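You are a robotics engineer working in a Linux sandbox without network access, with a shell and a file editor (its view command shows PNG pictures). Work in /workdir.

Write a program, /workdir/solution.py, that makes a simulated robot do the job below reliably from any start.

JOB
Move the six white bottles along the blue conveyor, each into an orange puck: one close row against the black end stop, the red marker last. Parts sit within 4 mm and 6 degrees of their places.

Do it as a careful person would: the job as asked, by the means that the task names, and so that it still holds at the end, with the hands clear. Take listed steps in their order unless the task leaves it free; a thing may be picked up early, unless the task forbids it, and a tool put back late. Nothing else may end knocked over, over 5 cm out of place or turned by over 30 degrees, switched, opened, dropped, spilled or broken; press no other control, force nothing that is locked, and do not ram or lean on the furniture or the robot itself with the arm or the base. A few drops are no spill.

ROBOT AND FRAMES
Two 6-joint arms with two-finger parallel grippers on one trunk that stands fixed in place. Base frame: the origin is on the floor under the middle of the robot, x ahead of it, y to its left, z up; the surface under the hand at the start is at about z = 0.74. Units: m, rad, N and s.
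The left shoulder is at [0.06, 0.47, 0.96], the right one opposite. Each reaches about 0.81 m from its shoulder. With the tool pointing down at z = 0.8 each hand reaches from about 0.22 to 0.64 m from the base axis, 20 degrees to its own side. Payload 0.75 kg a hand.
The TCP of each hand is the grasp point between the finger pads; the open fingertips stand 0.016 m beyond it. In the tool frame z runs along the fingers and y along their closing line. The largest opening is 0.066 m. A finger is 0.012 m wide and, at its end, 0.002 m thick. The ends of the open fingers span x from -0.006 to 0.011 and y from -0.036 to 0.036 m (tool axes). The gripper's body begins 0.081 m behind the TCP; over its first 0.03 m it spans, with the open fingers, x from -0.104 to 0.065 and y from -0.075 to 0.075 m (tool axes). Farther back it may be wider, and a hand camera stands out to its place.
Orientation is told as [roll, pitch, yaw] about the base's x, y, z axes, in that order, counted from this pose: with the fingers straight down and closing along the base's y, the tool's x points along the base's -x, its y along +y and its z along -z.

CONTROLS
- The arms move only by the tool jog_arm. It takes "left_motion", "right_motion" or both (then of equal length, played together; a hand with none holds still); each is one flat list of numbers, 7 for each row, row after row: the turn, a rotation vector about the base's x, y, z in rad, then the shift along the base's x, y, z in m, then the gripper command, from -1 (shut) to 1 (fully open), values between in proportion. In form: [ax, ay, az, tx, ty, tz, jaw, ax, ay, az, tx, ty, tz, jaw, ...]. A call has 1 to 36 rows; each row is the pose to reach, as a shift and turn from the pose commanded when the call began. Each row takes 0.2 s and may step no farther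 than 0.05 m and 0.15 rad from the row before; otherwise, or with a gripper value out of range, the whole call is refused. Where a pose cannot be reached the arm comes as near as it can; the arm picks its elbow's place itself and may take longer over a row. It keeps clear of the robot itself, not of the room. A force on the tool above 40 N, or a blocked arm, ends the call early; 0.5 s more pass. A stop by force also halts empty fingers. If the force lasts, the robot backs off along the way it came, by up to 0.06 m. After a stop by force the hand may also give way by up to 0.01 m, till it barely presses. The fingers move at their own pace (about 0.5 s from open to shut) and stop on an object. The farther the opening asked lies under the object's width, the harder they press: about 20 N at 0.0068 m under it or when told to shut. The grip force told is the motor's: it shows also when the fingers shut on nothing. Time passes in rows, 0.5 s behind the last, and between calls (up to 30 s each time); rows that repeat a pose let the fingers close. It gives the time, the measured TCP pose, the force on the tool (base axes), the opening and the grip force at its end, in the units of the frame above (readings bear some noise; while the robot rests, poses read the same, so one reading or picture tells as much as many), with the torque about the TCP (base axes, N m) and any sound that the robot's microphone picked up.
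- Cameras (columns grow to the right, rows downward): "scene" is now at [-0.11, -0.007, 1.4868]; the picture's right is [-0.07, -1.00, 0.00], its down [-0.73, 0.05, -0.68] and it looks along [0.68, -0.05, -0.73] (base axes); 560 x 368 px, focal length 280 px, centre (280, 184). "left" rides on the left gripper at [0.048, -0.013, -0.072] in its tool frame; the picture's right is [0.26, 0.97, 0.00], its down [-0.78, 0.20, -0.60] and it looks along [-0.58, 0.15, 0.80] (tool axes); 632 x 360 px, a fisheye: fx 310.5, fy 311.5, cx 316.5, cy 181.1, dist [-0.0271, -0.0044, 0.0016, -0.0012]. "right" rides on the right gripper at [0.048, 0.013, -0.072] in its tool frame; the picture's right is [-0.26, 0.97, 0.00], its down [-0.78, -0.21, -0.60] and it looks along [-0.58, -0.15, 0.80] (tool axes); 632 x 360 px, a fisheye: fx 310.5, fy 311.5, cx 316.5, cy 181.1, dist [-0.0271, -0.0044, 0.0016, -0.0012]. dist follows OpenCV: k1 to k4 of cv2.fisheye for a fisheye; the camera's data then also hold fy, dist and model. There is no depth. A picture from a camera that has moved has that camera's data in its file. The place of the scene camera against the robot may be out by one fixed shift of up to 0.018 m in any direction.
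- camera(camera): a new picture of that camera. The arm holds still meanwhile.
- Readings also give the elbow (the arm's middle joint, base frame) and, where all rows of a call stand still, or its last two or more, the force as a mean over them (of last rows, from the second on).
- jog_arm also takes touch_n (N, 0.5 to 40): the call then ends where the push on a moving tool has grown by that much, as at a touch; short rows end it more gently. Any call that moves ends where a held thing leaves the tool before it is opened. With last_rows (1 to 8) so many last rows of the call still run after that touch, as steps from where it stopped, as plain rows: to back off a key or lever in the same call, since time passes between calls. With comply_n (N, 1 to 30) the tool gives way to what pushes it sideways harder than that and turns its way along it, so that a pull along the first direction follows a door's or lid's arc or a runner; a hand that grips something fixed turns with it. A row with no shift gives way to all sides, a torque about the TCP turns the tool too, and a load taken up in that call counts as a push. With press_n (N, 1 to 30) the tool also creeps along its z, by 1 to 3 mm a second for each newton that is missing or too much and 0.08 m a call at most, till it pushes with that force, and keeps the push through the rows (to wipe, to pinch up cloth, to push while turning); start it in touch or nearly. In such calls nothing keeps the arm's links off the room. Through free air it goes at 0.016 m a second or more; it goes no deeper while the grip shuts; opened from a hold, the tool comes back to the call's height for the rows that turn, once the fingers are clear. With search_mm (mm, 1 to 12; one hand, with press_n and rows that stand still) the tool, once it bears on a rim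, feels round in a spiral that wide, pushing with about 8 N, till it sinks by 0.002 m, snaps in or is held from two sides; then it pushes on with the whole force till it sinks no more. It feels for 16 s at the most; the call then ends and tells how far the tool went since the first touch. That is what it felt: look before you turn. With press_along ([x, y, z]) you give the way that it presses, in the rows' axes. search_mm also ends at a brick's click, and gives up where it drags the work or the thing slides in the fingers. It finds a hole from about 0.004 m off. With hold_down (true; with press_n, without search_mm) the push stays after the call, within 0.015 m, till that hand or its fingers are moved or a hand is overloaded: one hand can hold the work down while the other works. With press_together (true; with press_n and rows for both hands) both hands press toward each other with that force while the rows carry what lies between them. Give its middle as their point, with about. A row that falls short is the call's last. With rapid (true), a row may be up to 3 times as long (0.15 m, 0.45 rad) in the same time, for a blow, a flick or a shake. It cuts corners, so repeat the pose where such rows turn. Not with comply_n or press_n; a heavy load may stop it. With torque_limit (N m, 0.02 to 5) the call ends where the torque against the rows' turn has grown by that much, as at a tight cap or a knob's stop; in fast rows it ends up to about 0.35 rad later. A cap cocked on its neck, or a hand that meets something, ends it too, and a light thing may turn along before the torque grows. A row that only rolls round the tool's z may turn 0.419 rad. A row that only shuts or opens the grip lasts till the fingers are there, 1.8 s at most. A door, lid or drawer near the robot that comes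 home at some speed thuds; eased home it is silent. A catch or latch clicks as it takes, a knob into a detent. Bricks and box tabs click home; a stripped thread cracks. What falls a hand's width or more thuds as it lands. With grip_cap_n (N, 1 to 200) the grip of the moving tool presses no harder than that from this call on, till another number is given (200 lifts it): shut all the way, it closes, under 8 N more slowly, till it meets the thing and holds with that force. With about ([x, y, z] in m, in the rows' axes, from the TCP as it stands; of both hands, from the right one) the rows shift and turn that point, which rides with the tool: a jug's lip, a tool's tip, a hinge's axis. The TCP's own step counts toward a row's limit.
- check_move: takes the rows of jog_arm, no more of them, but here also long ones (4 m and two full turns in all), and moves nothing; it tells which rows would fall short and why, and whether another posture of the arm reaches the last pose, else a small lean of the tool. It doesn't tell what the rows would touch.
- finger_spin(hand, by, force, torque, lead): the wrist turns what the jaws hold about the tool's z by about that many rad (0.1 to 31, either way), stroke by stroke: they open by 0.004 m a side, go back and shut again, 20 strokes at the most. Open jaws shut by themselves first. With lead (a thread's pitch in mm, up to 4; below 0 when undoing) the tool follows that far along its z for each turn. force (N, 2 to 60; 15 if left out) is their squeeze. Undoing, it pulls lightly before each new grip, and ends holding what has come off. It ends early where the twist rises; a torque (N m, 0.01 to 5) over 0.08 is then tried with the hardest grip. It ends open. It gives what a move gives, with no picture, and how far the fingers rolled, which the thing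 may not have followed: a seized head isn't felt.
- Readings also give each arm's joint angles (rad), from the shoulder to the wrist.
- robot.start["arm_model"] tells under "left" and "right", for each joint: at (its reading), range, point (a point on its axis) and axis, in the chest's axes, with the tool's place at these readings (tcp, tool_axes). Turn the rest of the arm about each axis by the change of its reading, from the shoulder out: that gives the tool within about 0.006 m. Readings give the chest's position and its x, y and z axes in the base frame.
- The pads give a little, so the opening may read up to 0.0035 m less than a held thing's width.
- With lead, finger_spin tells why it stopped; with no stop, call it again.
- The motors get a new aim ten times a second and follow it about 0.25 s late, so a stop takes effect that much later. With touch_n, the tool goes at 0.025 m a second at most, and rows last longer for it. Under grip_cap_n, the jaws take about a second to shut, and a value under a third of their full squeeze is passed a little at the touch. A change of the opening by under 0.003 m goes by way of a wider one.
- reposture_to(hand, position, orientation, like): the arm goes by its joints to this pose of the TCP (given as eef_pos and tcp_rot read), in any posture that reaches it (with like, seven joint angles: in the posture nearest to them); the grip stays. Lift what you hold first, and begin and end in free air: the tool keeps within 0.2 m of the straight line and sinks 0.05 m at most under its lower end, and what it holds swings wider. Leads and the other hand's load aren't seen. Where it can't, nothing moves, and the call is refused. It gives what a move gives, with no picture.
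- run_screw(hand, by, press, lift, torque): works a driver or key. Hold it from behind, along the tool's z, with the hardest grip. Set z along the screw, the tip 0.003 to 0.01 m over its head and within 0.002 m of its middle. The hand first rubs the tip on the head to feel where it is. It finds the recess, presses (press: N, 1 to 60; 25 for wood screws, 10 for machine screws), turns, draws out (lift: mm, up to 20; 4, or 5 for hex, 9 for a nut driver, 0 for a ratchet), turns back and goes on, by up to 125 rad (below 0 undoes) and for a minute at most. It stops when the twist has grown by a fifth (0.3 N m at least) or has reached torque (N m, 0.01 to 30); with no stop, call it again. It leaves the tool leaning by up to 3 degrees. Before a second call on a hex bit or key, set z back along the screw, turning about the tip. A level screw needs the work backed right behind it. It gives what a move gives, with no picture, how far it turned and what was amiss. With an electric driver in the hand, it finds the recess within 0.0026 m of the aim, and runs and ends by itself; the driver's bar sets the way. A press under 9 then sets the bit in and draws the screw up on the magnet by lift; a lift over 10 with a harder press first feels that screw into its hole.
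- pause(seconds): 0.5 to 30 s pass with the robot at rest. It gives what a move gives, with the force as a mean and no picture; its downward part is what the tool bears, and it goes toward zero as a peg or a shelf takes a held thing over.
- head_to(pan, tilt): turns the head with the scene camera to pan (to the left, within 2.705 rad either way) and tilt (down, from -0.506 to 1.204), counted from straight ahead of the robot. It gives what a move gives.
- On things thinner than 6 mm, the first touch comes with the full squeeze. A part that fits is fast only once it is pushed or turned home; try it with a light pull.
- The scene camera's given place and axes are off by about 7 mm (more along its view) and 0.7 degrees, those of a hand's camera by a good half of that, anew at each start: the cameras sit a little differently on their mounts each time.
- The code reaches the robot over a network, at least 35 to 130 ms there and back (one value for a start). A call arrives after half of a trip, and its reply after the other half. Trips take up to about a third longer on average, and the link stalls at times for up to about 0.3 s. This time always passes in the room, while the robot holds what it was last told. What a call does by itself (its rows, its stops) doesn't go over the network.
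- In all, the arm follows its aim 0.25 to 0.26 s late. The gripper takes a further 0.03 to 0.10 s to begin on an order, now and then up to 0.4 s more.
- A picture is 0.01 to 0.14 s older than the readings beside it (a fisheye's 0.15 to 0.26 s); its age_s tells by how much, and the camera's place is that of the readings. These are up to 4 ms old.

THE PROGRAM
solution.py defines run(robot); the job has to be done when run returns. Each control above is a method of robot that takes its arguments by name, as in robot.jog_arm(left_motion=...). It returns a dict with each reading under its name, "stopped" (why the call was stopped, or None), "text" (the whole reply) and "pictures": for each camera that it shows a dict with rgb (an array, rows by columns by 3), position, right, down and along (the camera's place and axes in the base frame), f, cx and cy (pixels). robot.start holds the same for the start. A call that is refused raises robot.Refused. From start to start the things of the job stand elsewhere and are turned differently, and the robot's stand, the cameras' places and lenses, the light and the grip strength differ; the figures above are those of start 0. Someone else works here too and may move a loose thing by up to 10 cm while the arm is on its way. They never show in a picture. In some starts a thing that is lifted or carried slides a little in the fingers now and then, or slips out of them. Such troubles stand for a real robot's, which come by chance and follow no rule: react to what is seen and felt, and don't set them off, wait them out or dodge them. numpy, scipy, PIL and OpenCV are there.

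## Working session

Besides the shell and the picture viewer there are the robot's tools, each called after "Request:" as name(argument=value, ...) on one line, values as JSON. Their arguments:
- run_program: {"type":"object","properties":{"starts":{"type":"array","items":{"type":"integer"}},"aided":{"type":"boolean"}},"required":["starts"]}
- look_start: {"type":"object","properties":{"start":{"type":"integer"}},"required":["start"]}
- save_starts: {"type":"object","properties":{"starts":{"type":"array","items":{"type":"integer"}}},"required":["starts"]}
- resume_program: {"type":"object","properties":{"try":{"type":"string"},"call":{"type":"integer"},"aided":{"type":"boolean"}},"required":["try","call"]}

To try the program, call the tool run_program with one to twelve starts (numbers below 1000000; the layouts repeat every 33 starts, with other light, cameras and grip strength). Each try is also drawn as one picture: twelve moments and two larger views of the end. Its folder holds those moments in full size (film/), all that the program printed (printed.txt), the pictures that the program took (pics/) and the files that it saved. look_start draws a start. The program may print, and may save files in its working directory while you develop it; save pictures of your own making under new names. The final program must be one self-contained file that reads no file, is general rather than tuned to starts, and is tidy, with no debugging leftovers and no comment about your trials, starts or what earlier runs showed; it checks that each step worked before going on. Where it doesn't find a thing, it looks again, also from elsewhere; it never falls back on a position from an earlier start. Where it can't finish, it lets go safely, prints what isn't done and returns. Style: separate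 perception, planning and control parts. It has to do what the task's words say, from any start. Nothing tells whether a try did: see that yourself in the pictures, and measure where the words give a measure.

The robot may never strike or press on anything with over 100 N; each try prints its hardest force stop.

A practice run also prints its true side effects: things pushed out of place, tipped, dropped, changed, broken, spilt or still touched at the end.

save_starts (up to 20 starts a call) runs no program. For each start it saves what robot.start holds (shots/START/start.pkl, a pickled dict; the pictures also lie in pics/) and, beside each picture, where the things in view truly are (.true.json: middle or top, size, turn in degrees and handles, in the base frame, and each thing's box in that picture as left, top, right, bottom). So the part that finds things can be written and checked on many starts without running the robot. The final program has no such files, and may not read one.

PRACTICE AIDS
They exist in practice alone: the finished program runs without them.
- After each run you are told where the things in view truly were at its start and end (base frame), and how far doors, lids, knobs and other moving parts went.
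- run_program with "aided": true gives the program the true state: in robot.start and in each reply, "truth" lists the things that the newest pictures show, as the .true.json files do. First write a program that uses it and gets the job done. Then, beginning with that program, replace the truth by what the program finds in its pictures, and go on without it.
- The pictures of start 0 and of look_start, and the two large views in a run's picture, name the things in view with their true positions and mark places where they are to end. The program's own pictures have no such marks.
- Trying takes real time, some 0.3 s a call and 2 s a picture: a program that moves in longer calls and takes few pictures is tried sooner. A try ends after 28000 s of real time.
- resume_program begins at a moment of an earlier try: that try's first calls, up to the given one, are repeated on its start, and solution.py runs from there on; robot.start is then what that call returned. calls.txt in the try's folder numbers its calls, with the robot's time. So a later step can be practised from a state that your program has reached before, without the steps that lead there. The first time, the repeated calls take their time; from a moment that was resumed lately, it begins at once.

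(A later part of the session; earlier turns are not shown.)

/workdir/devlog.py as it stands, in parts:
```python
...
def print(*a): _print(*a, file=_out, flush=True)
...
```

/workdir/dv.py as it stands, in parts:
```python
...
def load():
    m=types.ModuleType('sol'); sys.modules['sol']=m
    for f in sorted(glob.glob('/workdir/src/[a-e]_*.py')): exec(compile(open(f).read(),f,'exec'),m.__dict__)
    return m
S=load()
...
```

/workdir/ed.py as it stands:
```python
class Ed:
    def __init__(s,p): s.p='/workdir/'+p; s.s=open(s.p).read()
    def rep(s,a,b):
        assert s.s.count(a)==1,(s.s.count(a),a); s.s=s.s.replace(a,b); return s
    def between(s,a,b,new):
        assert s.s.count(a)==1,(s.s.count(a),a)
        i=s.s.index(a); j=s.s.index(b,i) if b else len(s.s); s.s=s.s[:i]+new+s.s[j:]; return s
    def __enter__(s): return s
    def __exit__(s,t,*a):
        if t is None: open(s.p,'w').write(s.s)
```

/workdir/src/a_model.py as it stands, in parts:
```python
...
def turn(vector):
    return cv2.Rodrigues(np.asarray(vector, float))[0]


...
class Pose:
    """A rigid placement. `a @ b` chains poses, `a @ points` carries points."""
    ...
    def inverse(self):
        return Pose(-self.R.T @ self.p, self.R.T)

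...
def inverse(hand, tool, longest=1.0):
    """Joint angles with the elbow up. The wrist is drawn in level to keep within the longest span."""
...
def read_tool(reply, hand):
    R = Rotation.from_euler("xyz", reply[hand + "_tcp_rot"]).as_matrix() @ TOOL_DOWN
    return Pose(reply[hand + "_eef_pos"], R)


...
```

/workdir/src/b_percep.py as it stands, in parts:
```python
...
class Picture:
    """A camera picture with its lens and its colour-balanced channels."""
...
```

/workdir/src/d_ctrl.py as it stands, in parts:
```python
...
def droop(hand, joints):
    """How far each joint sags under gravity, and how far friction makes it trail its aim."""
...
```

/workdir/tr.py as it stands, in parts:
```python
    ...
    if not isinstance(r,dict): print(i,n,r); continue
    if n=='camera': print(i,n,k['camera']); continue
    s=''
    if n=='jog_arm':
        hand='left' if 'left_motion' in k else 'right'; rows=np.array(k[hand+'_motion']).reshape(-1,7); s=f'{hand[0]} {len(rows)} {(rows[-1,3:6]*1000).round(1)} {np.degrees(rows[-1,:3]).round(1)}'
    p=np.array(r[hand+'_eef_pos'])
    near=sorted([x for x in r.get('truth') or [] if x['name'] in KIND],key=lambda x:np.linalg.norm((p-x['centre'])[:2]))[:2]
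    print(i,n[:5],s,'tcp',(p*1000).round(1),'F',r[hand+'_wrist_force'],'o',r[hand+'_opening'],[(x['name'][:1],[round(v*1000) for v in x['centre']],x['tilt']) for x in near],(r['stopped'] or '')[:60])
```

View /workdir/v/a.png

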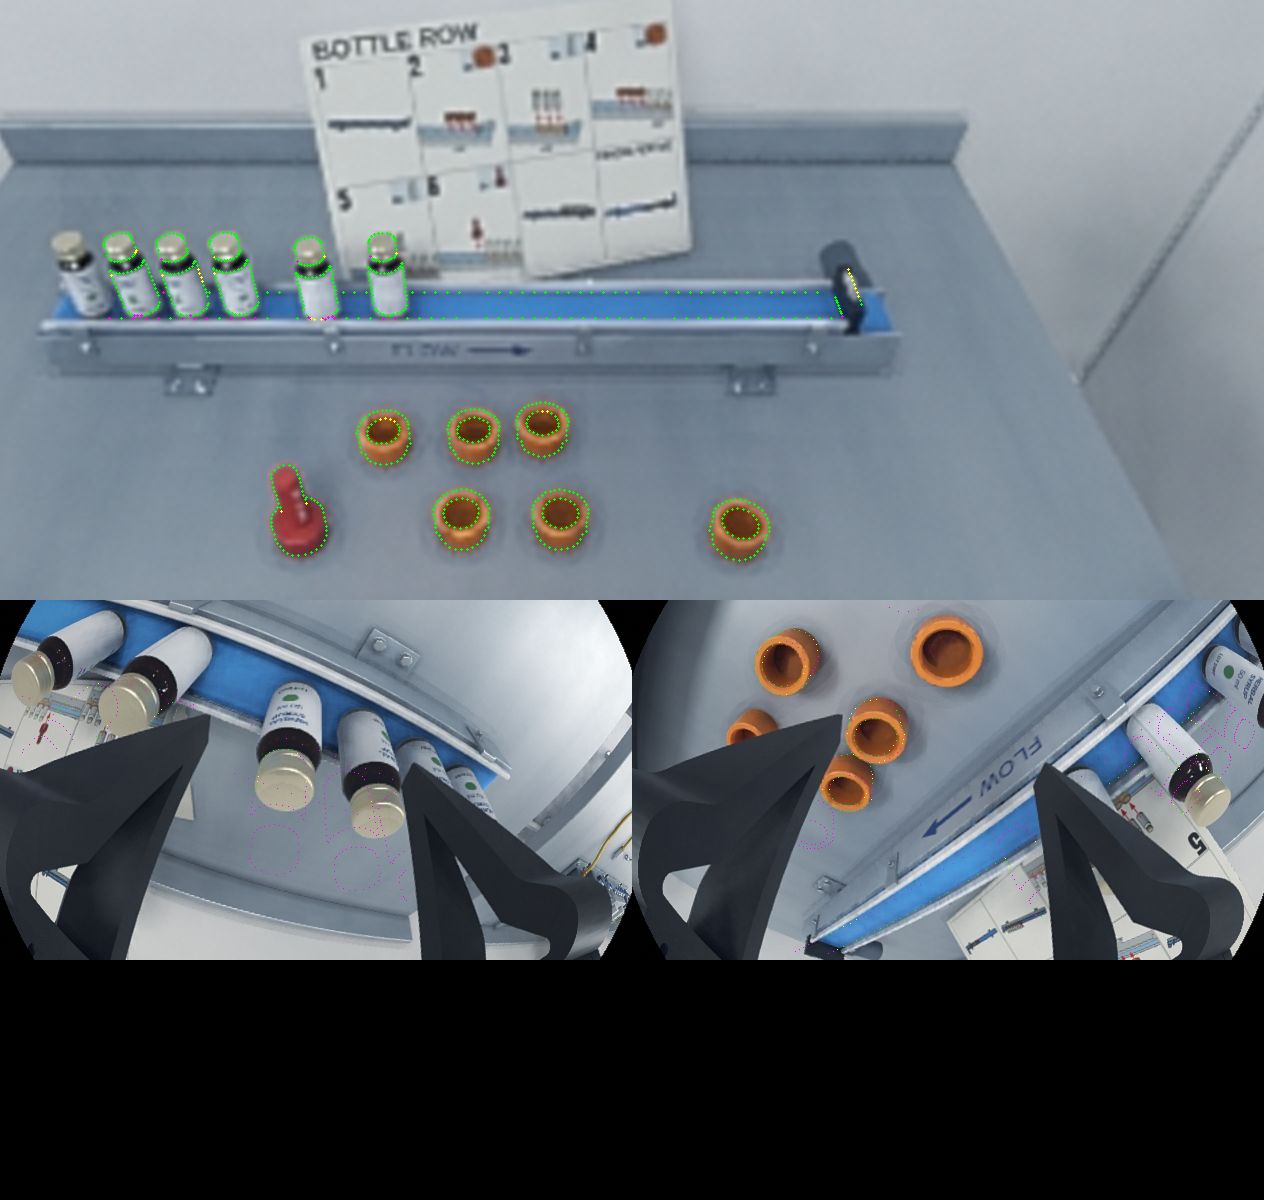

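```bash
cd /workdir && grep -h -B3 "did not get round" runs/011_start{5,16,15,12}/out.txt | grep -v "look\|^--\|Trouble" | cut -c1-150 | head -70; grep -B12 -A8 "rests on something" runs/011_start*/out.txt | grep -v start13 | cut -c1-190 | head -60
```

```text
130 bottle 2 [417.6, -55.6, 740.0] -> ('right', [561.2, -314.2, 808.0], -316.0, 0.0, [49.0, 17.0, 0.0])
   trim [-0.5, -2.5, 2.1] [0.4, 2.0, 5.9] 2 
142 bottle 2 [417.8, -55.9, 740.0] -> ('right', [561.2, -314.2, 808.0], -315.9, 0.0, [49.0, 17.0, 0.0])
   trim [2.7, 0.6, 6.6] [-0.2, 1.0, 8.4] 1 
152 bottle 2 [417.8, -56.0, 740.0] -> ('right', [561.2, -314.2, 808.0], -315.9, 0.0, [49.0, 17.0, 0.0])
   trim [1.7, 0.3, 3.2] [0.4, 0.3, 4.7] 1 
162 bottle 2 [417.8, -56.0, 740.0] -> ('right', [561.2, -314.2, 808.0], -315.9, 0.0, [49.0, 17.0, 0.0])
   trim [1.2, -0.6, 3.3] [0.5, 0.8, 6.0] 1 
172 bottle 2 [417.8, -56.1, 740.0] -> ('right', [561.2, -314.2, 808.0], -315.9, 0.0, [49.0, 17.0, 0.0])
   trim [1.3, 0.3, 4.6] [-0.1, 0.8, 5.3] 1 
334 bottle 1 [562.8, 290.8, 802.0] -> ('left', [370.0, 35.0, 740.0], 35.0, 1.06, [-30.0, -55.0, 0.0])
   trim [-2.1, 0.3, 2.8] [0.4, 0.3, 6.5] 2 
346 bottle 1 [561.5, 289.8, 802.0] -> ('left', [370.0, 35.0, 740.0], 35.0, 1.06, [-30.0, -55.0, 0.0])
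   trim [0.4, 0.2, 5.7] [0.4, 0.2, 5.7] 0 
355 bottle 1 [561.5, 289.9, 802.0] -> ('left', [370.0, 35.0, 740.0], 35.0, 1.06, [-30.0, -55.0, 0.0])
   trim [1.5, -1.6, 5.9] [0.6, 0.1, 7.7] 1 
365 bottle 1 [561.5, 289.9, 802.0] -> ('left', [370.0, 35.0, 740.0], 35.0, 1.06, [-30.0, -55.0, 0.0])
   trim [-1.5, 0.6, 3.1] [-0.7, -0.1, 6.8] 2 
435 bottle 6 [565.1, 394.9, 802.0] -> ('left', [400.0, 50.0, 740.0], 50.0, 1.2, [-8.0, -51.0, 0.0])
   trim [-0.6, -1.3, 3.5] [0.4, -0.3, 7.6] 1 
93 bottle 5 [354.6, -40.2, 740.0] -> ('right', [568.6, -375.7, 808.0], -378.1, 0.0, [56.0, 11.0, 0.0])
   trim [3.6, 4.6, 4.3] [0.7, -0.2, 6.7] 1 
160 bottle 4 [309.4, -5.7, 740.0] -> ('right', [568.7, -275.6, 808.0], -277.6, 0.0, [62.0, 21.0, 0.0])
   trim [4.6, 4.9, 6.0] [-1.4, -1.6, 9.4] 2 
172 bottle 4 [309.4, -5.6, 740.0] -> ('right', [568.7, -275.5, 808.0], -277.6, 0.0, [62.0, 21.0, 0.0])
   trim [-0.3, 2.2, 3.5] [0.9, -0.0, 7.1] 2 
183 bottle 4 [309.3, -5.6, 740.0] -> ('right', [568.7, -275.5, 808.0], -277.6, 0.0, [62.0, 21.0, 0.0])
   trim [-0.2, 1.9, 1.3] [-0.0, -0.7, 5.2] 2 
268 puck 5 [399.5, 48.8, 740.0] -> ('right', [570.1, -111.5, 802.0], -124.4, 1.11, [57.0, 45.0, 15.0])
   trim [2.3, 3.5, 9.7] [-0.1, -0.2, 8.6] 1 
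308 bottle 2 [368.3, -26.1, 740.0] -> ('right', [569.0, -224.9, 808.0], -227.1, 0.01, [55.0, 26.0, 0.0])
   trim [0.9, 4.2, 4.6] [1.4, 0.4, 8.2] 2 
320 bottle 2 [368.2, -26.2, 740.0] -> ('right', [569.0, -224.8, 808.0], -227.1, 0.02, [55.0, 26.0, 0.0])
   trim [1.9, 2.3, 3.8] [-0.1, 0.9, 7.4] 2 
331 bottle 2 [368.3, -25.8, 740.0] -> ('right', [569.0, -224.8, 808.0], -227.1, 0.02, [55.0, 26.0, 0.0])
   trim [1.7, 0.9, 2.5] [1.1, 0.6, 5.3] 1 
341 bottle 2 [368.2, -25.9, 740.0] -> ('right', [569.0, -224.8, 808.0], -227.1, 0.02, [55.0, 26.0, 0.0])
   trim [0.4, 2.7, 0.5] [-0.2, -0.3, 6.4] 2 
352 bottle 2 [368.2, -25.9, 740.0] -> ('right', [569.0, -224.8, 808.0], -227.1, 0.02, [55.0, 26.0, 0.0])
   trim [0.9, 2.0, 5.1] [1.0, 2.0, 12.2] 2 
410 bottle 6 [576.3, 385.6, 802.0] -> ('left', [385.0, 50.0, 740.0], 50.0, 1.11, [-9.0, -52.0, 0.0])
   trim [-1.7, -0.4, 2.4] [0.0, 0.4, 4.6] 1 
206 bottle 6 [562.8, 292.9, 802.0] -> ('left', [370.0, 35.0, 740.0], 35.0, 1.05, [-29.0, -55.0, 0.0])
   trim [1.5, 0.8, 3.4] [0.7, 0.1, 5.1] 1 
270 bottle 6 [476.1, -219.6, 740.0] -> ('right', [564.4, -215.3, 808.0], -214.0, 0.01, [31.0, 27.0, 0.0])
   trim [0.5, -0.2, 5.2] [0.5, -0.2, 5.2] 0 
308 bottle 5 [370.6, 34.2, 740.0] -> ('right', [562.9, -155.3, 808.0], -163.6, 0.05, [58.0, 32.0, 10.0])
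   trim [-2.7, -5.5, -7.1] [-0.7, -0.0, -9.5] 2 
62 bottle 6 [567.0, 134.6, 802.0] -> ('left', [325.0, -70.0, 740.0], -70.0, 1.11, [-43.0, -64.0, 15.0])
   trim [-3.8, 1.2, -12.1] [-0.4, 0.0, -8.5] 1 
116 bottle 5 [324.4, -40.0, 740.0] -> ('right', [564.8, -315.1, 808.0], -316.2, 0.0, [58.0, 17.0, 0.0])
   trim [2.9, 4.0, 3.0] [0.1, 0.8, 4.8] 1 
318 bottle 4 [387.2, 48.6, 740.0] -> ('right', [565.8, -113.9, 808.0], -115.0, 0.12, [58.0, 45.0, 15.0])
   trim [0.3, 0.3, 5.0] [0.3, 0.3, 5.0] 0 
runs/011_start15/out.txt-   251 look right .CCCCCCCCC..C [563.7, -390.5]
runs/011_start15/out.txt-   held True shift [0.8, 1.5, -0.1] turn [-1.0, 0.3, -0.0] lean 1.8 true [564, -213, 876] t2 err [-1.3, 0.5, -0.2]
runs/011_start15/out.txt-   guide [-2.0, -0.8, -9.5] true [563, -213, 874] t1 err [-1.2, 1.3, -0.3] [17.1, 10.0, 0.1]
runs/011_start15/out.txt-   trim [2.0, 0.8, 9.5] [-0.1, 0.4, 6.5] 1 true [565, -213, 877] t0 err [-1.6, 1.6, -0.3]
runs/011_start15/out.txt-   guide [2.4, 0.2, -2.3] true [567, -212, 868] t0 err [-1.7, 1.1, -0.1] [17.8, 8.7, 0.0]
runs/011_start15/out.txt-   guide [1.7, 4.8, -0.7] true [567, -210, 857] t1 err [-2.0, 0.5, -0.0] [16.6, 10.3, 0.0]
runs/011_start15/out.txt-   256 look right .CCCCCCC.C..C [563.8, -390.5]
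runs/011_start15/out.txt-   held True shift [0.4, -0.0, -0.1] turn [-0.0, 0.3, -0.0] lean 0.3 true [567, -211, 857] t1 err [-1.8, 1.2, -0.0]
runs/011_start15/out.txt-   guide [2.3, 2.7, 2.7] true [567, -213, 861] t1 err [-1.5, 1.6, -0.6] [17.0, 10.5, -1.1]
runs/011_start15/out.txt-   258 look right .CCC.CCC.C..C [563.8, -390.5]
runs/011_start15/out.txt-   held True shift [0.2, -0.0, -0.0] turn [-0.0, 0.1, -0.0] lean 0.3 true [567, -213, 861] t1 err [-1.2, 1.1, -0.6]
runs/011_start15/out.txt-   trim [-2.6, -2.1, -4.2] [1.3, 2.6, -11.6] 2 true [564, -217, 868] t1 err [-1.4, 0.9, -0.2]
runs/011_start15/out.txt:Trouble: bottle 6 rests on something
runs/011_start15/out.txt-   265 look right .C.C..C.....C [563.8, -390.5]
runs/011_start15/out.txt-   held True shift [-0.5, 0.1, -0.2] turn [-0.1, -0.4, 0.0] lean 0.1 true [477, -221, 799] t0 err [-1.3, 0.2, -0.3]
runs/011_start15/out.txt-   guide [1.2, 1.0, 1.3] true [478, -220, 792] t0 err [-1.8, 1.1, 0.5] [1.2, 0.3, 1.5]
runs/011_start15/out.txt-   guide [-0.2, -0.3, 1.3] true [477, -220, 788] t1 err [-1.2, 0.8, 0.0] [-1.7, -2.7, 3.9]
runs/011_start15/out.txt-   270 look right .C.CC.C.C...C [563.7, -390.5]
runs/011_start15/out.txt-   placed true [478, -220, 788] t0 err [-1.9, 0.4, 0.2] off [1.1, 0.4, -0.0]
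runs/011_start15/out.txt-270 bottle 6 [476.1, -219.6, 740.0] -> ('right', [564.4, -215.3, 808.0], -214.0, 0.01, [31.0, 27.0, 0.0])
runs/011_start15/out.txt-   272 look right .C.CC.C.C...C [563.7, -390.5]
--
runs/011_start17/out.txt-   trim [-2.6, -2.5, -2.0] [0.2, 0.1, -1.7] 1 true [567, -62, 888] t5 err [-4.9, 0.4, -3.1]
runs/011_start17/out.txt-   guide [1.3, -0.7, 3.8] true [568, -63, 877] t6 err [-5.0, 0.8, -3.0] [0.0, 0.3, 4.6]
runs/011_start17/out.txt-   guide [6.6, -4.9, 16.5] true [570, -67, 877] t4 err [-3.0, -2.2, -2.8] [-7.4, 11.3, 7.2]
runs/011_start17/out.txt-   284 look left .......CCCCC. [560.8, -292.0]
runs/011_start17/out.txt-   held True shift [0.5, 0.7, -3.3] turn [-0.2, 0.5, 0.3] lean 1.6 true [570, -67, 877] t4 err [-4.2, -0.8, -0.5]
runs/011_start17/out.txt-   guide [5.9, -4.6, 19.3] true [570, -68, 877] t3 err [-3.5, -0.6, -0.0] [9.7, -10.8, 2.2]
runs/011_start17/out.txt-   286 look left .......CCCCC. [560.8, -291.9]
runs/011_start17/out.txt-   held True shift [-0.5, 0.2, -0.7] turn [-0.1, -0.7, 0.1] lean 2.6 true [570, -68, 877] t3 err [-3.5, -0.4, 0.5]
runs/011_start17/out.txt-   guide [5.1, -4.8, 20.1] true [570, -69, 877] t2 err [-4.3, 0.4, 0.7] [9.9, -10.9, 2.6]
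runs/011_start17/out.txt-   288 look left .......CCCCC. [560.8, -291.9]
runs/011_start17/out.txt-   held True shift [-0.3, 0.1, 0.3] turn [-0.1, -0.3, 0.1] lean 2.3 true [570, -69, 877] t2 err [-3.9, -0.1, 0.5]
runs/011_start17/out.txt-   trim [-5.7, 5.3, -21.4] [-5.7, 5.3, -21.4] 0 true [570, -69, 877] t2 err [-3.9, -0.1, 0.5]
runs/011_start17/out.txt:Trouble: bottle 3 rests on something
runs/011_start17/out.txt-   293 look left ...C..C.CCC.. [560.9, -291.9]
runs/011_start17/out.txt-   held True shift [0.3, 0.0, -0.4] turn [-0.1, 0.3, 0.1] lean 0.4 true [477, -55, 796] t1 err [-2.7, 1.3, 1.7]
runs/011_start17/out.txt-   guide [0.5, -0.3, 1.5] true [479, -56, 791] t1 err [-3.6, 0.8, 1.7] [-3.2, 2.5, 2.3]
runs/011_start17/out.txt-   guide [0.4, -0.6, 2.8] true [480, -57, 788] t1 err [-4.2, 1.3, 1.5] [-7.3, 6.8, 2.9]
runs/011_start17/out.txt-   298 look left ...C..C.CCCC. [560.9, -291.9]
runs/011_start17/out.txt-   placed true [478, -57, 788] t0 err [-3.1, 0.9, 0.2] off [-0.1, -1.1, 0.0]
runs/011_start17/out.txt-298 bottle 3 [474.9, -56.1, 740.0] -> ('right', [564.8, -68.2, 808.0], -65.1, 0.3, [45.0, 59.0, 25.0])
runs/011_start17/out.txt-   301 look right .C.CC....C.C. [560.9, -291.9]
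```

```bash
cd /workdir && for r in 5 12 15 16 17; do grep -B4 -A5 "STOPPED" runs/011_start$r/out.txt | cut -c1-150; echo; done
```

```text
100 bottle 2 [561.8, 186.1, 802.0] -> ('left', [415.0, -55.0, 740.0], -55.0, 1.2, [-49.0, -56.0, 20.0])
   103 look left ......CCC.C.. [562.9, -392.0]
   trim [-1.5, -1.0, -2.0] [-0.4, 0.3, -1.8] 1 
   gripped 0.027 32.9 true [565, 187, 850] t0 err [-3.2, -1.3, 0.2]
   STOPPED 107 stopped in row 8 (left hand): the held thing left the tool; the commanded pose is now the measured one
Trouble: the left arm stopped in row 8 (left hand): the held thing left the tool; the commanded pose is now the measured one
   114 look left ......C.M.C.. [562.9, -392.0]
   116 look left C.C...CCMC..C [562.9, -392.0]
   118 look left .CCC.CCCC.C.. [562.8, -392.1]
118 bottle 2 [561.3, 186.0, 802.0] -> ('left', [415.0, -55.0, 740.0], -55.0, 1.2, [-50.0, -56.0, 20.0])
--
291 puck 2 [383.3, 51.1, 740.0] -> ('right', [562.5, -101.2, 802.0], -104.2, 1.23, [58.0, 46.0, 15.0])
   294 look right C.C.......... [562.4, -391.8]
   trim [0.0, -0.6, -2.2] [0.0, -0.6, -2.2] 0 
   gripped 0.0488 32.5 true [386, 53, 754] t0 err [-3.2, -1.4, 0.0]
   STOPPED 297 stopped in row 16 (right hand): the held thing left the tool; the commanded pose is now the measured one
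Trouble: the right arm stopped in row 16 (right hand): the held thing left the tool; the commanded pose is now the measured one
   304 look right ..C...C...... [562.4, -391.8]
   306 look right ..C...C...... [562.5, -391.8]
306 puck 2 [438.2, 32.3, 740.0] -> ('right', [562.5, -101.3, 802.0], -104.3, 1.23, [53.0, 46.0, 20.0])
   308 look right ..C....C..... [562.4, -391.8]
   trim [-0.5, 0.2, 2.3] [-0.5, 0.2, 2.3] 0 
   gripped 0.0483 32.8 true [442, 35, 754] t0 err [-3.7, -2.3, -0.0]
   STOPPED 311 stopped in row 9 (right hand): the held thing left the tool; the commanded pose is now the measured one
Trouble: the right arm stopped in row 9 (right hand): the held thing left the tool; the commanded pose is now the measured one
   318 look right ..C....C..... [562.4, -391.9]
   320 look right ..C....C..... [562.4, -391.9]
320 puck 2 [452.1, 25.0, 740.0] -> ('right', [562.6, -101.3, 802.0], -104.3, 1.23, [52.0, 46.0, 20.0])
   322 look right ..C....C.C..C [562.4, -391.9]


217 bottle 6 [562.3, 293.1, 802.0] -> ('left', [370.0, 35.0, 740.0], 35.0, 1.05, [-29.0, -55.0, 0.0])
   219 look left C.........CCC [563.7, -390.6]
   trim [-0.1, -0.1, 0.6] [-0.1, -0.1, 0.6] 0 
   gripped 0.027 26.2 true [565, 291, 850] t1 err [-2.5, 2.5, 0.2]
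   STOPPED 222 stopped in row 10 (left hand): the held thing left the tool; the commanded pose is now the measured one
Trouble: the left arm stopped in row 10 (left hand): the held thing left the tool; the commanded pose is now the measured one
   229 look left C.........CCC [563.7, -390.6]
   231 look left C.........CCC [563.7, -390.6]
231 bottle 6 [555.9, 272.9, 802.0] -> ('left', [370.0, -25.0, 740.0], -25.0, 1.06, [-22.0, -58.0, 10.0])
   233 look left ..........CCC [563.7, -390.6]
```

```bash
cd /workdir && cat > jl.py <<'E'
# reconstructs the aims of a run from its log: list of (call, hand, aim joints per row, joints before, joints after, time, opening, stopped)
from dv import *
from scipy.spatial.transform import Rotation
def joint_log(run):
    L=pickle.load(open(glob.glob(f'/workdir/runs/{run}*')[0]+'/log.pkl','rb'))
    aim={'left':None,'right':None}; out=[]; last=L[0][2]
    for i,(n,k,r) in enumerate(L[1:],1):
        if not isinstance(r,dict): continue
        if n=='reposture_to':
            aim[k['hand']]=S.Pose(k['position'],Rotation.from_euler('xyz',k['orientation']).as_matrix()@S.TOOL_DOWN)
        elif n=='jog_arm':
            h='left' if 'left_motion' in k else 'right'; rows=np.array(k[h+'_motion']).reshape(-1,7)
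            if aim[h] is not None:
                a=[S.Pose(aim[h].p+x[3:6],S.turn(x[:3])@aim[h].R) for x in rows]
                out.append(dict(i=i,hand=h,aim0=S.inverse(h,aim[h]),aims=np.array([S.inverse(h,x) for x in a]),q0=S.inverse(h,S.read_tool(last,h)),q1=S.inverse(h,S.read_tool(r,h)),t0=last['time_s'],t1=r['time_s'],opening=r[h+'_opening'],jaw=rows[-1,6],stopped=r['stopped'],F=r[h+'_wrist_force'],J=r[h+'_joint angles']))
                aim[h]=None if r['stopped'] else a[-1]
        if 'left_eef_pos' in r: last=r
    return out
if __name__=='__main__':
    for e in joint_log(sys.argv[1]):
        if int(sys.argv[2])<=e['i']<=int(sys.argv[3]):
            sag,play=S.droop(e['hand'],e['q1'])
            print(e['i'],e['hand'][0],len(e['aims']),'%.1f'%(e['t1']-e['t0']),'daim',(e['aims'][-1]-e['aim0'])*1000,'dq',(e['q1']-e['q0'])*1000,'lead',(e['aims'][-1]-e['q1']+sag)*1000,'play1 %.1f'%(play[1]*1000))
E
python3 jl.py 011_start16 308 365
```

```text
309 l 18 5.4 daim [ 818.3 -932.5 1035.9    1.1   11.3  122. ] dq [ 817.6 -950.9 1025.8    6.     7.9  112. ] lead [ 2.5 -8.2 11.2 -3.8 -3.8  1.4] play1 7.2
310 r 16 3.9 daim [ 751.5  867.3 -892.1    4.    32.    78.8] dq [ 739.2  863.7 -888.3    6.3   39.1   77.8] lead [  7.4  21.7 -14.1  -1.3  -1.4   6.4] play1 14.3
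312 r 5 2.4 daim [  2.   43.7  43.2  -4.3 -74.9   1. ] dq [  0.6  44.3  35.5  -5.5 -79.2   0.9] lead [ 8.8 21.2 -6.7  0.   2.9  6.5] play1 14.4
313 r 2 1.0 daim [  0.   -0.   -0.   10.  -18.3   0. ] dq [  0.5   4.2  -3.5  11.9 -10.6  -1.2] lead [ 8.2 17.  -3.2 -2.1 -4.7  7.6] play1 14.4
314 r 2 1.0 daim [-0.  -0.  -0.  -5.  -5.6 -0. ] dq [ 1.3  3.2  1.7 -4.1 -5.2  2.2] lead [ 6.9 13.8 -4.9 -3.  -5.2  5.4] play1 14.4
316 r 3 1.3 daim [0. 0. 0. 0. 0. 0.] dq [ 0.2  0.7 -1.3 -0.   0.6  0.3] lead [ 6.5 12.6 -2.3 -2.9 -6.6  4.8] play1 14.5
317 r 3 1.2 daim [0. 0. 0. 0. 0. 0.] dq [ 0.1 -1.3  2.4  0.1 -3.2 -0.2] lead [ 6.4 13.9 -4.8 -3.  -3.4  5. ] play1 14.4
318 r 4 1.4 daim [ -0.4 -69.8 -46.3  -0.1  89.4   0.2] dq [  2.5 -48.4 -28.8  -6.1  75.2   3.4] lead [  3.5  -7.7 -22.    3.   10.9   1.8] play1 14.3
321 r 2 2.0 daim [-10.7  26.3 -27.3  -2.7  26.7 -11.8] dq [ -0.4  -2.2 -24.9  -1.2  22.9  -8.3] lead [ -7.   20.7 -22.5   1.5  13.2  -2.1] play1 14.4
323 r 5 2.5 daim [ -2.8  41.7  72.8  -0.5 -90.8   8.7] dq [ -2.7  38.6  62.2   1.8 -88.2   2. ] lead [ -7.1  23.9 -12.2  -0.7  10.5   4.7] play1 14.4
324 r 2 1.0 daim [  0.   -0.    5.2  -1.4 -14.1  -0. ] dq [-0.7  7.2 -1.7  0.2 -6.4 -1.2] lead [-6.4 16.7 -5.3 -2.3  2.8  5.9] play1 14.4
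325 r 2 1.0 daim [  0.   -0.   -0.    0.2 -10.   -0. ] dq [ 0.5  0.1  0.7 -4.  -8.   1.2] lead [-6.9 16.6 -6.   1.9  0.8  4.7] play1 14.4
327 r 3 1.2 daim [0. 0. 0. 0. 0. 0.] dq [-0.2 -0.1  0.5 -0.  -0.6  1.7] lead [-6.3 15.7 -7.9  1.9  1.6  3.3] play1 14.4
328 r 3 1.2 daim [0. 0. 0. 0. 0. 0.] dq [-0.2  0.2 -0.4 -0.   0.2 -0.1] lead [-6.1 15.5 -7.4  1.9  1.4  3.5] play1 14.4
329 r 4 1.5 daim [  0.1 -72.  -42.7   0.1  84.3  -0.1] dq [ -6.1 -43.6 -39.5   2.2  85.4  -0.3] lead [  0.1 -13.  -10.4  -0.3   0.2   3.8] play1 14.3
332 r 2 1.9 daim [ 11.8  31.5 -26.8  -0.4  22.6  -0.3] dq [  5.8  -0.4 -13.   -1.2   9.4   0.8] lead [  6.2  20.6 -25.4   0.5  15.2   2.9] play1 14.4
334 r 5 2.5 daim [  1.7  41.3  61.3   0.1 -82.   -0.5] dq [  2.9  43.9  33.3   2.4 -66.3  -0.9] lead [ 5.1 18.2  2.4 -1.8 -0.7  3.3] play1 14.4
335 r 2 1.0 daim [ 0.  -0.  -0.  -4.5 -8.  -0. ] dq [  0.8   2.4   5.1  -3.9 -11.6   1.1] lead [ 4.3 15.8 -2.7 -2.4  3.   2.1] play1 14.4
337 r 3 1.2 daim [0. 0. 0. 0. 0. 0.] dq [ 0.3  0.4  0.   0.  -0.4  0.2] lead [ 3.9 15.5 -3.3 -2.4  3.9  1.8] play1 14.4
338 r 3 1.3 daim [0. 0. 0. 0. 0. 0.] dq [ 0.2 -0.1  0.5  0.  -0.5  0.1] lead [ 3.7 15.6 -3.8 -2.4  4.3  1.7] play1 14.4
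339 r 4 1.4 daim [  0.2 -70.4 -49.2   0.1  82.6  -0.1] dq [ -0.  -51.6 -27.    0.4  77.7   0.6] lead [  4.   -3.4 -25.9  -2.7   9.2   1. ] play1 14.3
342 r 2 1.9 daim [-11.2  28.5 -24.3   7.7  17.   -8.2] dq [ -0.7   7.9 -37.6   4.7  28.   -1.6] lead [ -6.7  18.7 -13.7   0.3   0.1  -5.7] play1 14.4
344 r 6 2.7 daim [ -2.7  39.5  73.6  -3.6 -91.1  -0.6] dq [ -3.   36.4  61.9  -5.4 -89.3  -4.4] lead [-6.3 21.9 -2.2  2.2 -1.8 -1.9] play1 14.4
345 r 2 1.0 daim [  0.   -0.   -0.    5.5 -11.7   0. ] dq [ -0.1   3.6   9.7   6.8 -17.2  -0.6] lead [ -6.2  18.3 -12.    0.8   3.8  -1.2] play1 14.4
346 r 2 1.0 daim [  0.   -0.    5.   -0.6 -10.7  -0. ] dq [ -0.3   3.8  -3.2   0.4 -10.5  -1.3] lead [-5.9 14.6 -3.8 -0.1  3.7  0. ] play1 14.4
348 r 3 1.3 daim [0. 0. 0. 0. 0. 0.] dq [-0.3  0.2  0.4  0.  -0.5 -0.3] lead [-5.4 14.9 -5.9 -0.1  5.5 -1.4] play1 14.4
349 r 3 1.2 daim [0. 0. 0. 0. 0. 0.] dq [-0.3 -0.6  2.2  0.1 -1.6 -0.5] lead [-5.1 15.5 -8.1 -0.2  7.1 -0.9] play1 14.4
350 r 4 1.4 daim [ -0.2 -72.4 -41.1  -0.   78.1   0.1] dq [  0.5 -51.5 -28.1  -0.8  77.8   0. ] lead [ -5.8  -5.7 -20.9   0.6   7.4  -0.8] play1 14.3
353 r 2 2.0 daim [ 11.7  33.  -34.   -5.3  32.7   9. ] dq [  3.9   4.6 -34.1  -3.9  28.8   9.2] lead [  2.1  24.1 -21.5  -0.9  12.8  -0.6] play1 14.4
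355 r 6 2.8 daim [ -9.   45.1  70.1   0.4 -87.8  -8.3] dq [ -2.1  54.7  41.5  -0.7 -70.8  -7.3] lead [-4.8 14.7  6.8  0.2 -4.4 -1.6] play1 14.5
356 r 2 1.1 daim [ -0.   -0.   -0.    3.5 -10.   -0. ] dq [  0.1   7.2   4.8   0.4 -14.   -1.1] lead [-4.9  7.6  1.9  3.3 -0.4 -0.6] play1 14.5
357 r 2 1.0 daim [ 0.  -0.  -0.   1.  -7.8  0. ] dq [-0.2 -1.5  8.9  0.3 -9.5  1. ] lead [-4.7  9.  -7.   4.   1.4 -1.5] play1 14.5
359 r 3 1.2 daim [0. 0. 0. 0. 0. 0.] dq [0. 0. 0. 0. 0. 0.] lead [-4.6  8.5 -6.   4.1  0.9 -1.5] play1 14.5
360 r 3 1.2 daim [0. 0. 0. 0. 0. 0.] dq [-0.2  0.2 -0.4 -0.   0.2 -0.1] lead [-4.5  8.3 -5.5  4.1  0.6 -1.4] play1 14.5
361 r 4 1.4 daim [  0.1 -63.9 -46.    0.1  85.6  -0. ] dq [ -0.  -47.  -34.3   2.3  78.6  -0.7] lead [ -4.3  -8.8 -17.    1.7   7.6  -0.8] play1 14.4
364 r 2 2.0 daim [  0.2  -4.  -20.4  -4.6  20.5   8.8] dq [ -0.5  -1.4 -24.3   0.5  25.9  -0.5] lead [ -3.5  -9.9 -13.8  -3.5   3.6   8.9] play1 14.4
```

```bash
cd /workdir && cat > t14.py <<'E'
from jl import *
run=sys.argv[1]
L=pickle.load(open(glob.glob(f'/workdir/runs/{run}*')[0]+'/log.pkl','rb'))
J={e['i']:e for e in joint_log(run)}
aim=None
for i in range(int(sys.argv[2]),int(sys.argv[3])):
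    n,k,r=L[i]
    if i in J: h=J[i]['hand']; aim=J[i]['aims'][-1]
    if aim is None: continue
    q=S.inverse(h,S.read_tool(r,h)); sag,play=S.droop(h,q)
    print(i,n[:5],len(J[i]['aims']) if i in J else ' ',r['time_s'],'lead',(aim-q+sag)*1000,'z %.1f'%(r[h+'_eef_pos'][2]*1000),'q',q.round(2).tolist() if n=='camera' else '', r[h+'_wrist_force'])
E
python3 t14.py 011_start16 310 345
```

```text
310 jog_a 16 517.6 lead [  7.4  21.7 -14.1  -1.3  -1.4   6.4] z 866.3 q  [-4.1, -7.7, 1.3]Traceback (most recent call last):
  File "/workdir/t14.py", line 10, in <module>
    q=S.inverse(h,S.read_tool(r,h)); sag,play=S.droop(h,q)
                  ~~~~~~~~~~~^^^^^
  File "/workdir/src/a_model.py", line 150, in read_tool
    R = Rotation.from_euler("xyz", reply[hand + "_tcp_rot"]).as_matrix() @ TOOL_DOWN
                                   ~~~~~^^^^^^^^^^^^^^^^^^^
KeyError: 'right_tcp_rot'
```

```bash
cd /workdir && python3 - <<'E'
from ed import Ed
with Ed('t14.py') as e:
    e.rep("    q=S.inverse(h,S.read_tool(r,h));","""    if n=='camera':
        if k['camera']!=h: continue
        p=r['pictures'][h]; mk=lambda p:S.Picture(dict(p,rgb=np.full((8,8,3),100))).given_pose
        mount=S.read_tool(L[0][2],h).inverse()@mk(L[0][2]['pictures'][h]); t=mk(p)@mount.inverse()
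        r=dict(r,**{h+'_eef_pos':t.p,h+'_tcp_rot':Rotation.from_matrix(t.R@S.TOOL_DOWN).as_euler('xyz'),h+'_wrist_force':(p.get('age_s'),list(r))},time_s=r.get('time_s'))
    q=S.inverse(h,S.read_tool(r,h));""")
E
python3 t14.py 011_start16 310 345
```

```text
310 jog_a 16 517.6 lead [  7.4  21.7 -14.1  -1.3  -1.4   6.4] z 866.3 q  [-4.1, -7.7, 1.3]
311 camer   None lead [  6.5  22.  -14.5  -2.    0.1   6.6] z 866.4 q [0.96, 0.76, 1.05, 0.09, 1.33, -0.03] (0.206, ['stopped', 'taken', 'truth', 'pictures'])
312 jog_a 5 520.0 lead [ 8.8 21.2 -6.7  0.   2.9  6.5] z 831.9 q  [0.3, -0.7, 1.8]
313 jog_a 2 521.0 lead [ 8.2 17.  -3.2 -2.1 -4.7  7.6] z 830.8 q  [-3.5, -4.4, 2.3]
314 jog_a 2 522.0 lead [ 6.9 13.8 -4.9 -3.  -5.2  5.4] z 828.5 q  [-5.5, -9.2, 0.0]
315 pause   523.1 lead [ 6.7 13.3 -3.6 -2.9 -6.   5.1] z 828.6 q  [-5.5, -9.2, 0.6]
316 jog_a 3 524.4 lead [ 6.5 12.6 -2.3 -2.9 -6.6  4.8] z 828.6 q  [-5.0, -8.4, 0.7]
317 jog_a 3 525.6 lead [ 6.4 13.9 -4.8 -3.  -3.4  5. ] z 828.6 q  [-4.6, -7.7, 1.0]
318 jog_a 4 527.0 lead [  3.5  -7.7 -22.    3.   10.9   1.8] z 863.1 q  [1.8, 0.3, -4.1]
319 pause   528.1 lead [  3.3  -7.9 -20.2   3.    9.3   1.5] z 863.5 q  [0.8, 0.7, -4.1]
320 camer   None lead [  3.3  -7.3 -21.4   0.6  12.3   2.9] z 863.5 q [0.96, 0.77, 1.05, 0.08, 1.3, -0.03] (0.228, ['stopped', 'taken', 'truth', 'pictures'])
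321 jog_a 2 530.1 lead [ -7.   20.7 -22.5   1.5  13.2  -2.1] z 872.0 q  [-6.3, -8.7, 0.0]
322 camer   None lead [ -7.1  20.2 -21.7   0.9  13.   -1.9] z 872.0 q [0.96, 0.76, 1.02, 0.08, 1.33, -0.03] (0.2, ['stopped', 'taken', 'truth', 'pictures'])
323 jog_a 5 532.6 lead [ -7.1  23.9 -12.2  -0.7  10.5   4.7] z 833.0 q  [0.6, 1.1, 2.0]
324 jog_a 2 533.6 lead [-6.4 16.7 -5.3 -2.3  2.8  5.9] z 829.6 q  [-1.9, -2.1, 2.4]
325 jog_a 2 534.6 lead [-6.9 16.6 -6.   1.9  0.8  4.7] z 829.3 q  [-2.9, -3.2, 1.9]
326 pause   535.9 lead [-6.5 15.6 -7.4  1.9  1.1  5.1] z 828.4 q  [-4.9, -7.2, 1.4]
327 jog_a 3 537.1 lead [-6.3 15.7 -7.9  1.9  1.6  3.3] z 828.3 q  [-4.5, -7.1, 1.4]
328 jog_a 3 538.3 lead [-6.1 15.5 -7.4  1.9  1.4  3.5] z 828.3 q  [-3.2, -5.7, 0.9]
329 jog_a 4 539.8 lead [  0.1 -13.  -10.4  -0.3   0.2   3.8] z 863.4 q  [0.6, 1.7, -3.9]
330 pause   540.9 lead [  0.2 -11.4 -11.7  -0.3   1.9   4. ] z 863.9 q  [1.2, 1.9, -3.5]
331 camer   None lead [ -0.2 -11.9 -10.3  -1.4   1.8   4.6] z 864.1 q [0.95, 0.77, 1.05, 0.08, 1.31, -0.03] (0.228, ['stopped', 'taken', 'truth', 'pictures'])
332 jog_a 2 542.8 lead [  6.2  20.6 -25.4   0.5  15.2   2.9] z 867.9 q  [-3.5, -6.6, 0.1]
333 camer   None lead [  6.6  19.9 -23.3  -1.3  14.7   4.1] z 868.2 q [0.96, 0.77, 1.03, 0.08, 1.32, -0.03] (0.227, ['stopped', 'taken', 'truth', 'pictures'])
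334 jog_a 5 545.3 lead [ 5.1 18.2  2.4 -1.8 -0.7  3.3] z 834.4 q  [0.5, 1.1, 3.9]
335 jog_a 2 546.3 lead [ 4.3 15.8 -2.7 -2.4  3.   2.1] z 831.6 q  [-1.4, -2.4, 1.7]
336 pause   547.4 lead [ 4.2 15.9 -3.3 -2.4  3.5  2. ] z 831.5 q  [-1.4, -2.9, 1.5]
337 jog_a 3 548.6 lead [ 3.9 15.5 -3.3 -2.4  3.9  1.8] z 831.3 q  [-1.1, -2.0, 1.1]
338 jog_a 3 549.9 lead [ 3.7 15.6 -3.8 -2.4  4.3  1.7] z 831.2 q  [-1.7, -1.8, 1.1]
339 jog_a 4 551.3 lead [  4.   -3.4 -25.9  -2.7   9.2   1. ] z 867.0 q  [1.8, 0.8, -3.9]
340 pause   552.4 lead [  3.8  -2.  -27.1  -2.7  11.1   0.9] z 867.4 q  [0.7, 0.8, -3.5]
341 camer   None lead [  3.4  -2.2 -25.8  -3.1  11.    1.8] z 867.7 q [0.96, 0.76, 1.05, 0.08, 1.32, -0.03] (0.217, ['stopped', 'taken', 'truth', 'pictures'])
342 jog_a 2 554.3 lead [ -6.7  18.7 -13.7   0.3   0.1  -5.7] z 874.2 q  [-7.3, -9.9, 0.1]
343 camer   None lead [ -6.9  17.5 -11.7  -0.9  -0.2  -5.2] z 874.1 q [0.96, 0.77, 1.01, 0.08, 1.35, -0.03] (0.219, ['stopped', 'taken', 'truth', 'pictures'])
344 jog_a 6 557.0 lead [-6.3 21.9 -2.2  2.2 -1.8 -1.9] z 836.3 q  [0.6, 1.6, 2.4]
```

```bash
cd /workdir && cat > t15.py <<'E'
from jl import *
J=joint_log(sys.argv[1])
for e in J:
    if int(sys.argv[2])<=e['i']<=int(sys.argv[3]):
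        j=np.delete(e['J'],2); sag,play=S.droop(e['hand'],e['q1'])
        print(e['i'],len(e['aims']),'J-ik',(j-e['q1'])*1000,'J2',e['J'][2],'leadJ',(e['aims'][-1]-j+sag)*1000, 'daim',(e['aims'][-1]-e['aim0'])*1000)
E
python3 t15.py 011_start16 310 345
```

```text
310 16 J-ik [-0.6  0.7 -0.7 -0.6  0.6 -1.1] J2 0.0 leadJ [  8.   21.  -13.5  -0.7  -2.    7.5] daim [ 751.5  867.3 -892.1    4.    32.    78.8]
312 5 J-ik [-1.2  1.4 -2.2 -0.1  2.8 -2. ] J2 0.0 leadJ [ 9.9 19.8 -4.5  0.1  0.1  8.5] daim [  2.   43.7  43.2  -4.3 -74.9   1. ]
313 2 J-ik [ 0.3 -0.9  1.3 -0.1 -0.6 -0.8] J2 0.0 leadJ [ 7.9 17.9 -4.5 -2.  -4.2  8.5] daim [  0.   -0.   -0.   10.  -18.3   0. ]
314 2 J-ik [-1.  -1.1 -0.4  0.  -0.4 -0.1] J2 0.0 leadJ [ 7.9 14.9 -4.5 -3.  -4.8  5.5] daim [-0.  -0.  -0.  -5.  -5.6 -0. ]
316 3 J-ik [ 0.6 -0.2  2.2  0.1 -1.8 -0.6] J2 0.0 leadJ [ 5.9 12.9 -4.5 -3.  -4.8  5.5] daim [0. 0. 0. 0. 0. 0.]
317 3 J-ik [ 0.5  1.  -2.2 -0.   1.4 -0.4] J2 0.0 leadJ [ 5.9 12.9 -2.5 -3.  -4.8  5.5] daim [0. 0. 0. 0. 0. 0.]
318 4 J-ik [-0.1  0.4  0.6  1.1  1.2 -1.8] J2 0.0 leadJ [  3.6  -8.1 -22.6   1.9   9.7   3.6] daim [ -0.4 -69.8 -46.3  -0.1  89.4   0.2]
321 2 J-ik [ 0.1  0.4 -2.6 -0.7  2.8 -0.9] J2 0.0 leadJ [ -7.1  20.3 -19.8   2.2  10.4  -1.2] daim [-10.7  26.3 -27.3  -2.7  26.7 -11.8]
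323 5 J-ik [ 0.8  0.8 -1.9 -1.4  2.  -0.8] J2 0.0 leadJ [ -7.9  23.1 -10.3   0.7   8.5   5.5] daim [ -2.8  41.7  72.8  -0.5 -90.8   8.7]
324 2 J-ik [-0.5  0.6 -0.1 -1.6  0.4  0.4] J2 0.0 leadJ [-5.9 16.1 -5.2 -0.7  2.4  5.5] daim [  0.   -0.    5.2  -1.4 -14.1  -0. ]
325 2 J-ik [-1.   0.5  1.2  1.3  1.3 -0.8] J2 0.0 leadJ [-5.9 16.1 -7.2  0.5 -0.5  5.5] daim [  0.   -0.   -0.    0.2 -10.   -0. ]
327 3 J-ik [-0.4  1.6 -2.7  1.4  2.2 -2.1] J2 0.0 leadJ [-5.9 14.1 -5.2  0.5 -0.6  5.5] daim [0. 0. 0. 0. 0. 0.]
328 3 J-ik [-0.2  1.4 -2.3  1.4  2.  -2. ] J2 0.0 leadJ [-5.9 14.1 -5.2  0.5 -0.6  5.5] daim [0. 0. 0. 0. 0. 0.]
329 4 J-ik [ 0.9 -1.   0.2  0.2 -0.5 -1.7] J2 0.0 leadJ [ -0.8 -12.  -10.6  -0.4   0.7   5.4] daim [  0.1 -72.  -42.7   0.1  84.3  -0.1]
332 2 J-ik [ 0.2 -1.  -0.   1.3  0.8 -2.2] J2 0.0 leadJ [  6.   21.5 -25.3  -0.8  14.3   5.1] daim [ 11.8  31.5 -26.8  -0.4  22.6  -0.3]
334 5 J-ik [ 1.3  1.2 -2.3 -1.1  1.1  0.7] J2 0.0 leadJ [ 3.8 17.   4.7 -0.7 -1.8  2.6] daim [  1.7  41.3  61.3   0.1 -82.   -0.5]
335 2 J-ik [ 0.5  0.8 -1.4 -0.2  1.7 -0.5] J2 0.0 leadJ [ 3.8 15.  -1.3 -2.1  1.3  2.6] daim [ 0.  -0.  -0.  -4.5 -8.  -0. ]
337 3 J-ik [ 0.1  0.5 -2.  -0.2  2.6 -0.8] J2 0.0 leadJ [ 3.8 15.  -1.3 -2.1  1.3  2.6] daim [0. 0. 0. 0. 0. 0.]
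338 3 J-ik [-0.   1.6 -2.5 -0.3  3.  -0.9] J2 0.0 leadJ [ 3.8 14.  -1.3 -2.1  1.3  2.6] daim [0. 0. 0. 0. 0. 0.]
339 4 J-ik [ 0.  -0.8  1.4 -0.6 -0.7 -1.6] J2 0.0 leadJ [  4.   -2.6 -27.3  -2.    9.9   2.5] daim [  0.2 -70.4 -49.2   0.1  82.6  -0.1]
342 2 J-ik [ 0.5 -0.3 -0.2 -0.4  1.2  0. ] J2 0.0 leadJ [ -7.2  19.1 -13.5   0.6  -1.1  -5.7] daim [-11.2  28.5 -24.3   7.7  17.   -8.2]
344 6 J-ik [-0.5  0.3 -0.1  0.1  1.5 -1.6] J2 0.0 leadJ [-5.8 21.6 -2.1  2.2 -3.3 -0.3] daim [ -2.7  39.5  73.6  -3.6 -91.1  -0.6]
345 2 J-ik [-0.3  1.7 -2.8  0.3  2.7 -0.9] J2 0.0 leadJ [-5.8 16.6 -9.2  0.6  1.  -0.3] daim [  0.   -0.   -0.    5.5 -11.7   0. ]
```

```bash
cd /workdir && cat > t16.py <<'E'
from jl import *
np.set_printoptions(precision=2)
ALL=[]
for run in sys.argv[1:]:
    X=[]
    for e in joint_log(run):
        if e['stopped'] or len(e['aims'])<4 or e['opening']<0.03 or e['jaw']<-.9: continue
        a=np.vstack([e['aim0'],e['aims']]); d=a[-1]-a[-4]; d1=a[-2]-a[-3]
        if not all(abs(d[k])>.02 and d[k]*d1[k]>0 for k in (1,2,4)): continue
        q=np.delete(e['J'],2); sag,play=S.droop(e['hand'],q); ex=a[-1]-q+sag-play*np.sign(d)
        X.append(np.r_[ex[[1,2,4]]*1000,q[2],d[[1,2,4]]*1000,e['hand']=='left',e['i'],abs(q[3])])
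    X=np.array(X); ALL.append(X)
    for h in (0,1):
        Y=X[X[:,7]==h]
        if len(Y)>3: print(run,'RL'[h],len(Y),'mean',Y[:,:3].mean(0),'sd',Y[:,:3].std(0),'corr24 %.2f corr12 %.2f'%(np.corrcoef(Y[:,1],Y[:,2])[0,1],np.corrcoef(Y[:,1],Y[:,0])[0,1]))
X=np.vstack(ALL)
for lo,hi in ((0.5,.8),(.8,1),(1,1.2),(1.2,1.5),(1.5,2),(2,3)):
    for sg in (-1,1):
        Y=X[(X[:,3]>lo)&(X[:,3]<hi)&(X[:,5]*sg>0)]
        if len(Y)>2: print(lo,hi,sg,len(Y),Y[:,:3].mean(0),Y[:,:3].std(0),'%.2f'%np.corrcoef(Y[:,1],Y[:,2])[0,1])
E
python3 t16.py 009_start0 009_start1 009_start2 009_start9 011_start9 011_start12 011_start14 011_start16 011_start17
```

```text
009_start0 R 23 mean [ 1.66 -2.27 -0.34] sd [3.86 7.87 5.46] corr24 -0.90 corr12 -0.83
009_start0 L 7 mean [-1.53 -0.31 -0.63] sd [4.95 5.14 1.94] corr24 -0.62 corr12 -0.85
009_start1 R 20 mean [ 0.51 -1.65  1.54] sd [3.41 4.83 3.85] corr24 -0.85 corr12 -0.78
009_start1 L 15 mean [-0.99  0.26 -0.81] sd [2.08 4.48 3.91] corr24 -0.77 corr12 -0.46
009_start2 R 20 mean [ 0.37 -2.7   1.13] sd [2.2  4.33 2.94] corr24 -0.67 corr12 -0.87
009_start2 L 11 mean [ 0.3  -0.97 -0.63] sd [2.08 2.89 2.04] corr24 -0.63 corr12 -0.71
009_start9 R 22 mean [-0.9  -0.1  -0.16] sd [3.89 5.99 3.72] corr24 -0.80 corr12 -0.83
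009_start9 L 11 mean [ 0.31 -0.61 -1.89] sd [2.99 4.88 4.79] corr24 -0.54 corr12 -0.38
011_start9 R 17 mean [-0.76 -1.93  0.87] sd [5.27 8.49 5.13] corr24 -0.85 corr12 -0.92
011_start9 L 10 mean [ 0.19  1.39 -3.01] sd [3.07 6.22 3.12] corr24 -0.86 corr12 -0.96
011_start12 R 22 mean [-1.22  1.87 -2.33] sd [6.16 9.13 5.28] corr24 -0.79 corr12 -0.89
011_start12 L 8 mean [-0.77  1.56 -1.74] sd [4.78 6.98 5.17] corr24 -0.80 corr12 -0.94
011_start14 R 21 mean [-0.83  0.32 -0.66] sd [2.6  4.13 3.41] corr24 -0.88 corr12 -0.90
011_start14 L 6 mean [-0.33  0.04  1.71] sd [1.99 2.96 2.03] corr24 -0.84 corr12 -0.75
011_start16 R 28 mean [ 2.86 -6.41  2.82] sd [ 6.85 12.29  6.79] corr24 -0.93 corr12 -0.95
011_start16 L 15 mean [ 1.5  -2.9  -0.59] sd [3.95 3.96 3.94] corr24 -0.15 corr12 -0.61
011_start17 R 13 mean [-0.85  2.76 -2.7 ] sd [ 6.15 13.54  8.26] corr24 -0.95 corr12 -0.97
011_start17 L 13 mean [-0.21  0.52 -2.17] sd [2.54 3.15 4.01] corr24 -0.67 corr12 -0.15
0.5 0.8 -1 24 [ 1.03 -2.47  1.33] [ 6.13 12.74  7.39] -0.96
0.5 0.8 1 9 [-2.04  0.62 -1.78] [ 6.65 11.67  6.02] -0.77
0.8 1 -1 12 [-0.14  1.09 -1.18] [4.13 7.38 4.91] -0.97
0.8 1 1 19 [ 0.73 -3.79  1.27] [4.78 8.61 5.92] -0.84
1 1.2 -1 47 [ 1.17 -2.51  0.54] [3.97 6.6  4.29] -0.86
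1 1.2 1 29 [ 0.32 -1.46  0.39] [ 5.55 10.96  6.66] -0.94
1.2 1.5 -1 14 [ 0.16 -0.87 -1.06] [3.13 5.3  3.99] -0.91
1.2 1.5 1 20 [-1.92  2.33 -1.53] [3.38 5.95 4.38] -0.89
1.5 2 -1 3 [ 3.05 -1.95  0.08] [2.76 7.02 3.53] -0.97
1.5 2 1 93 [-0.34 -0.13 -0.82] [3.86 4.52 3.6 ] -0.53
2 3 1 12 [ 1.51 -3.22 -1.74] [2.79 2.79 3.82] -0.21
```

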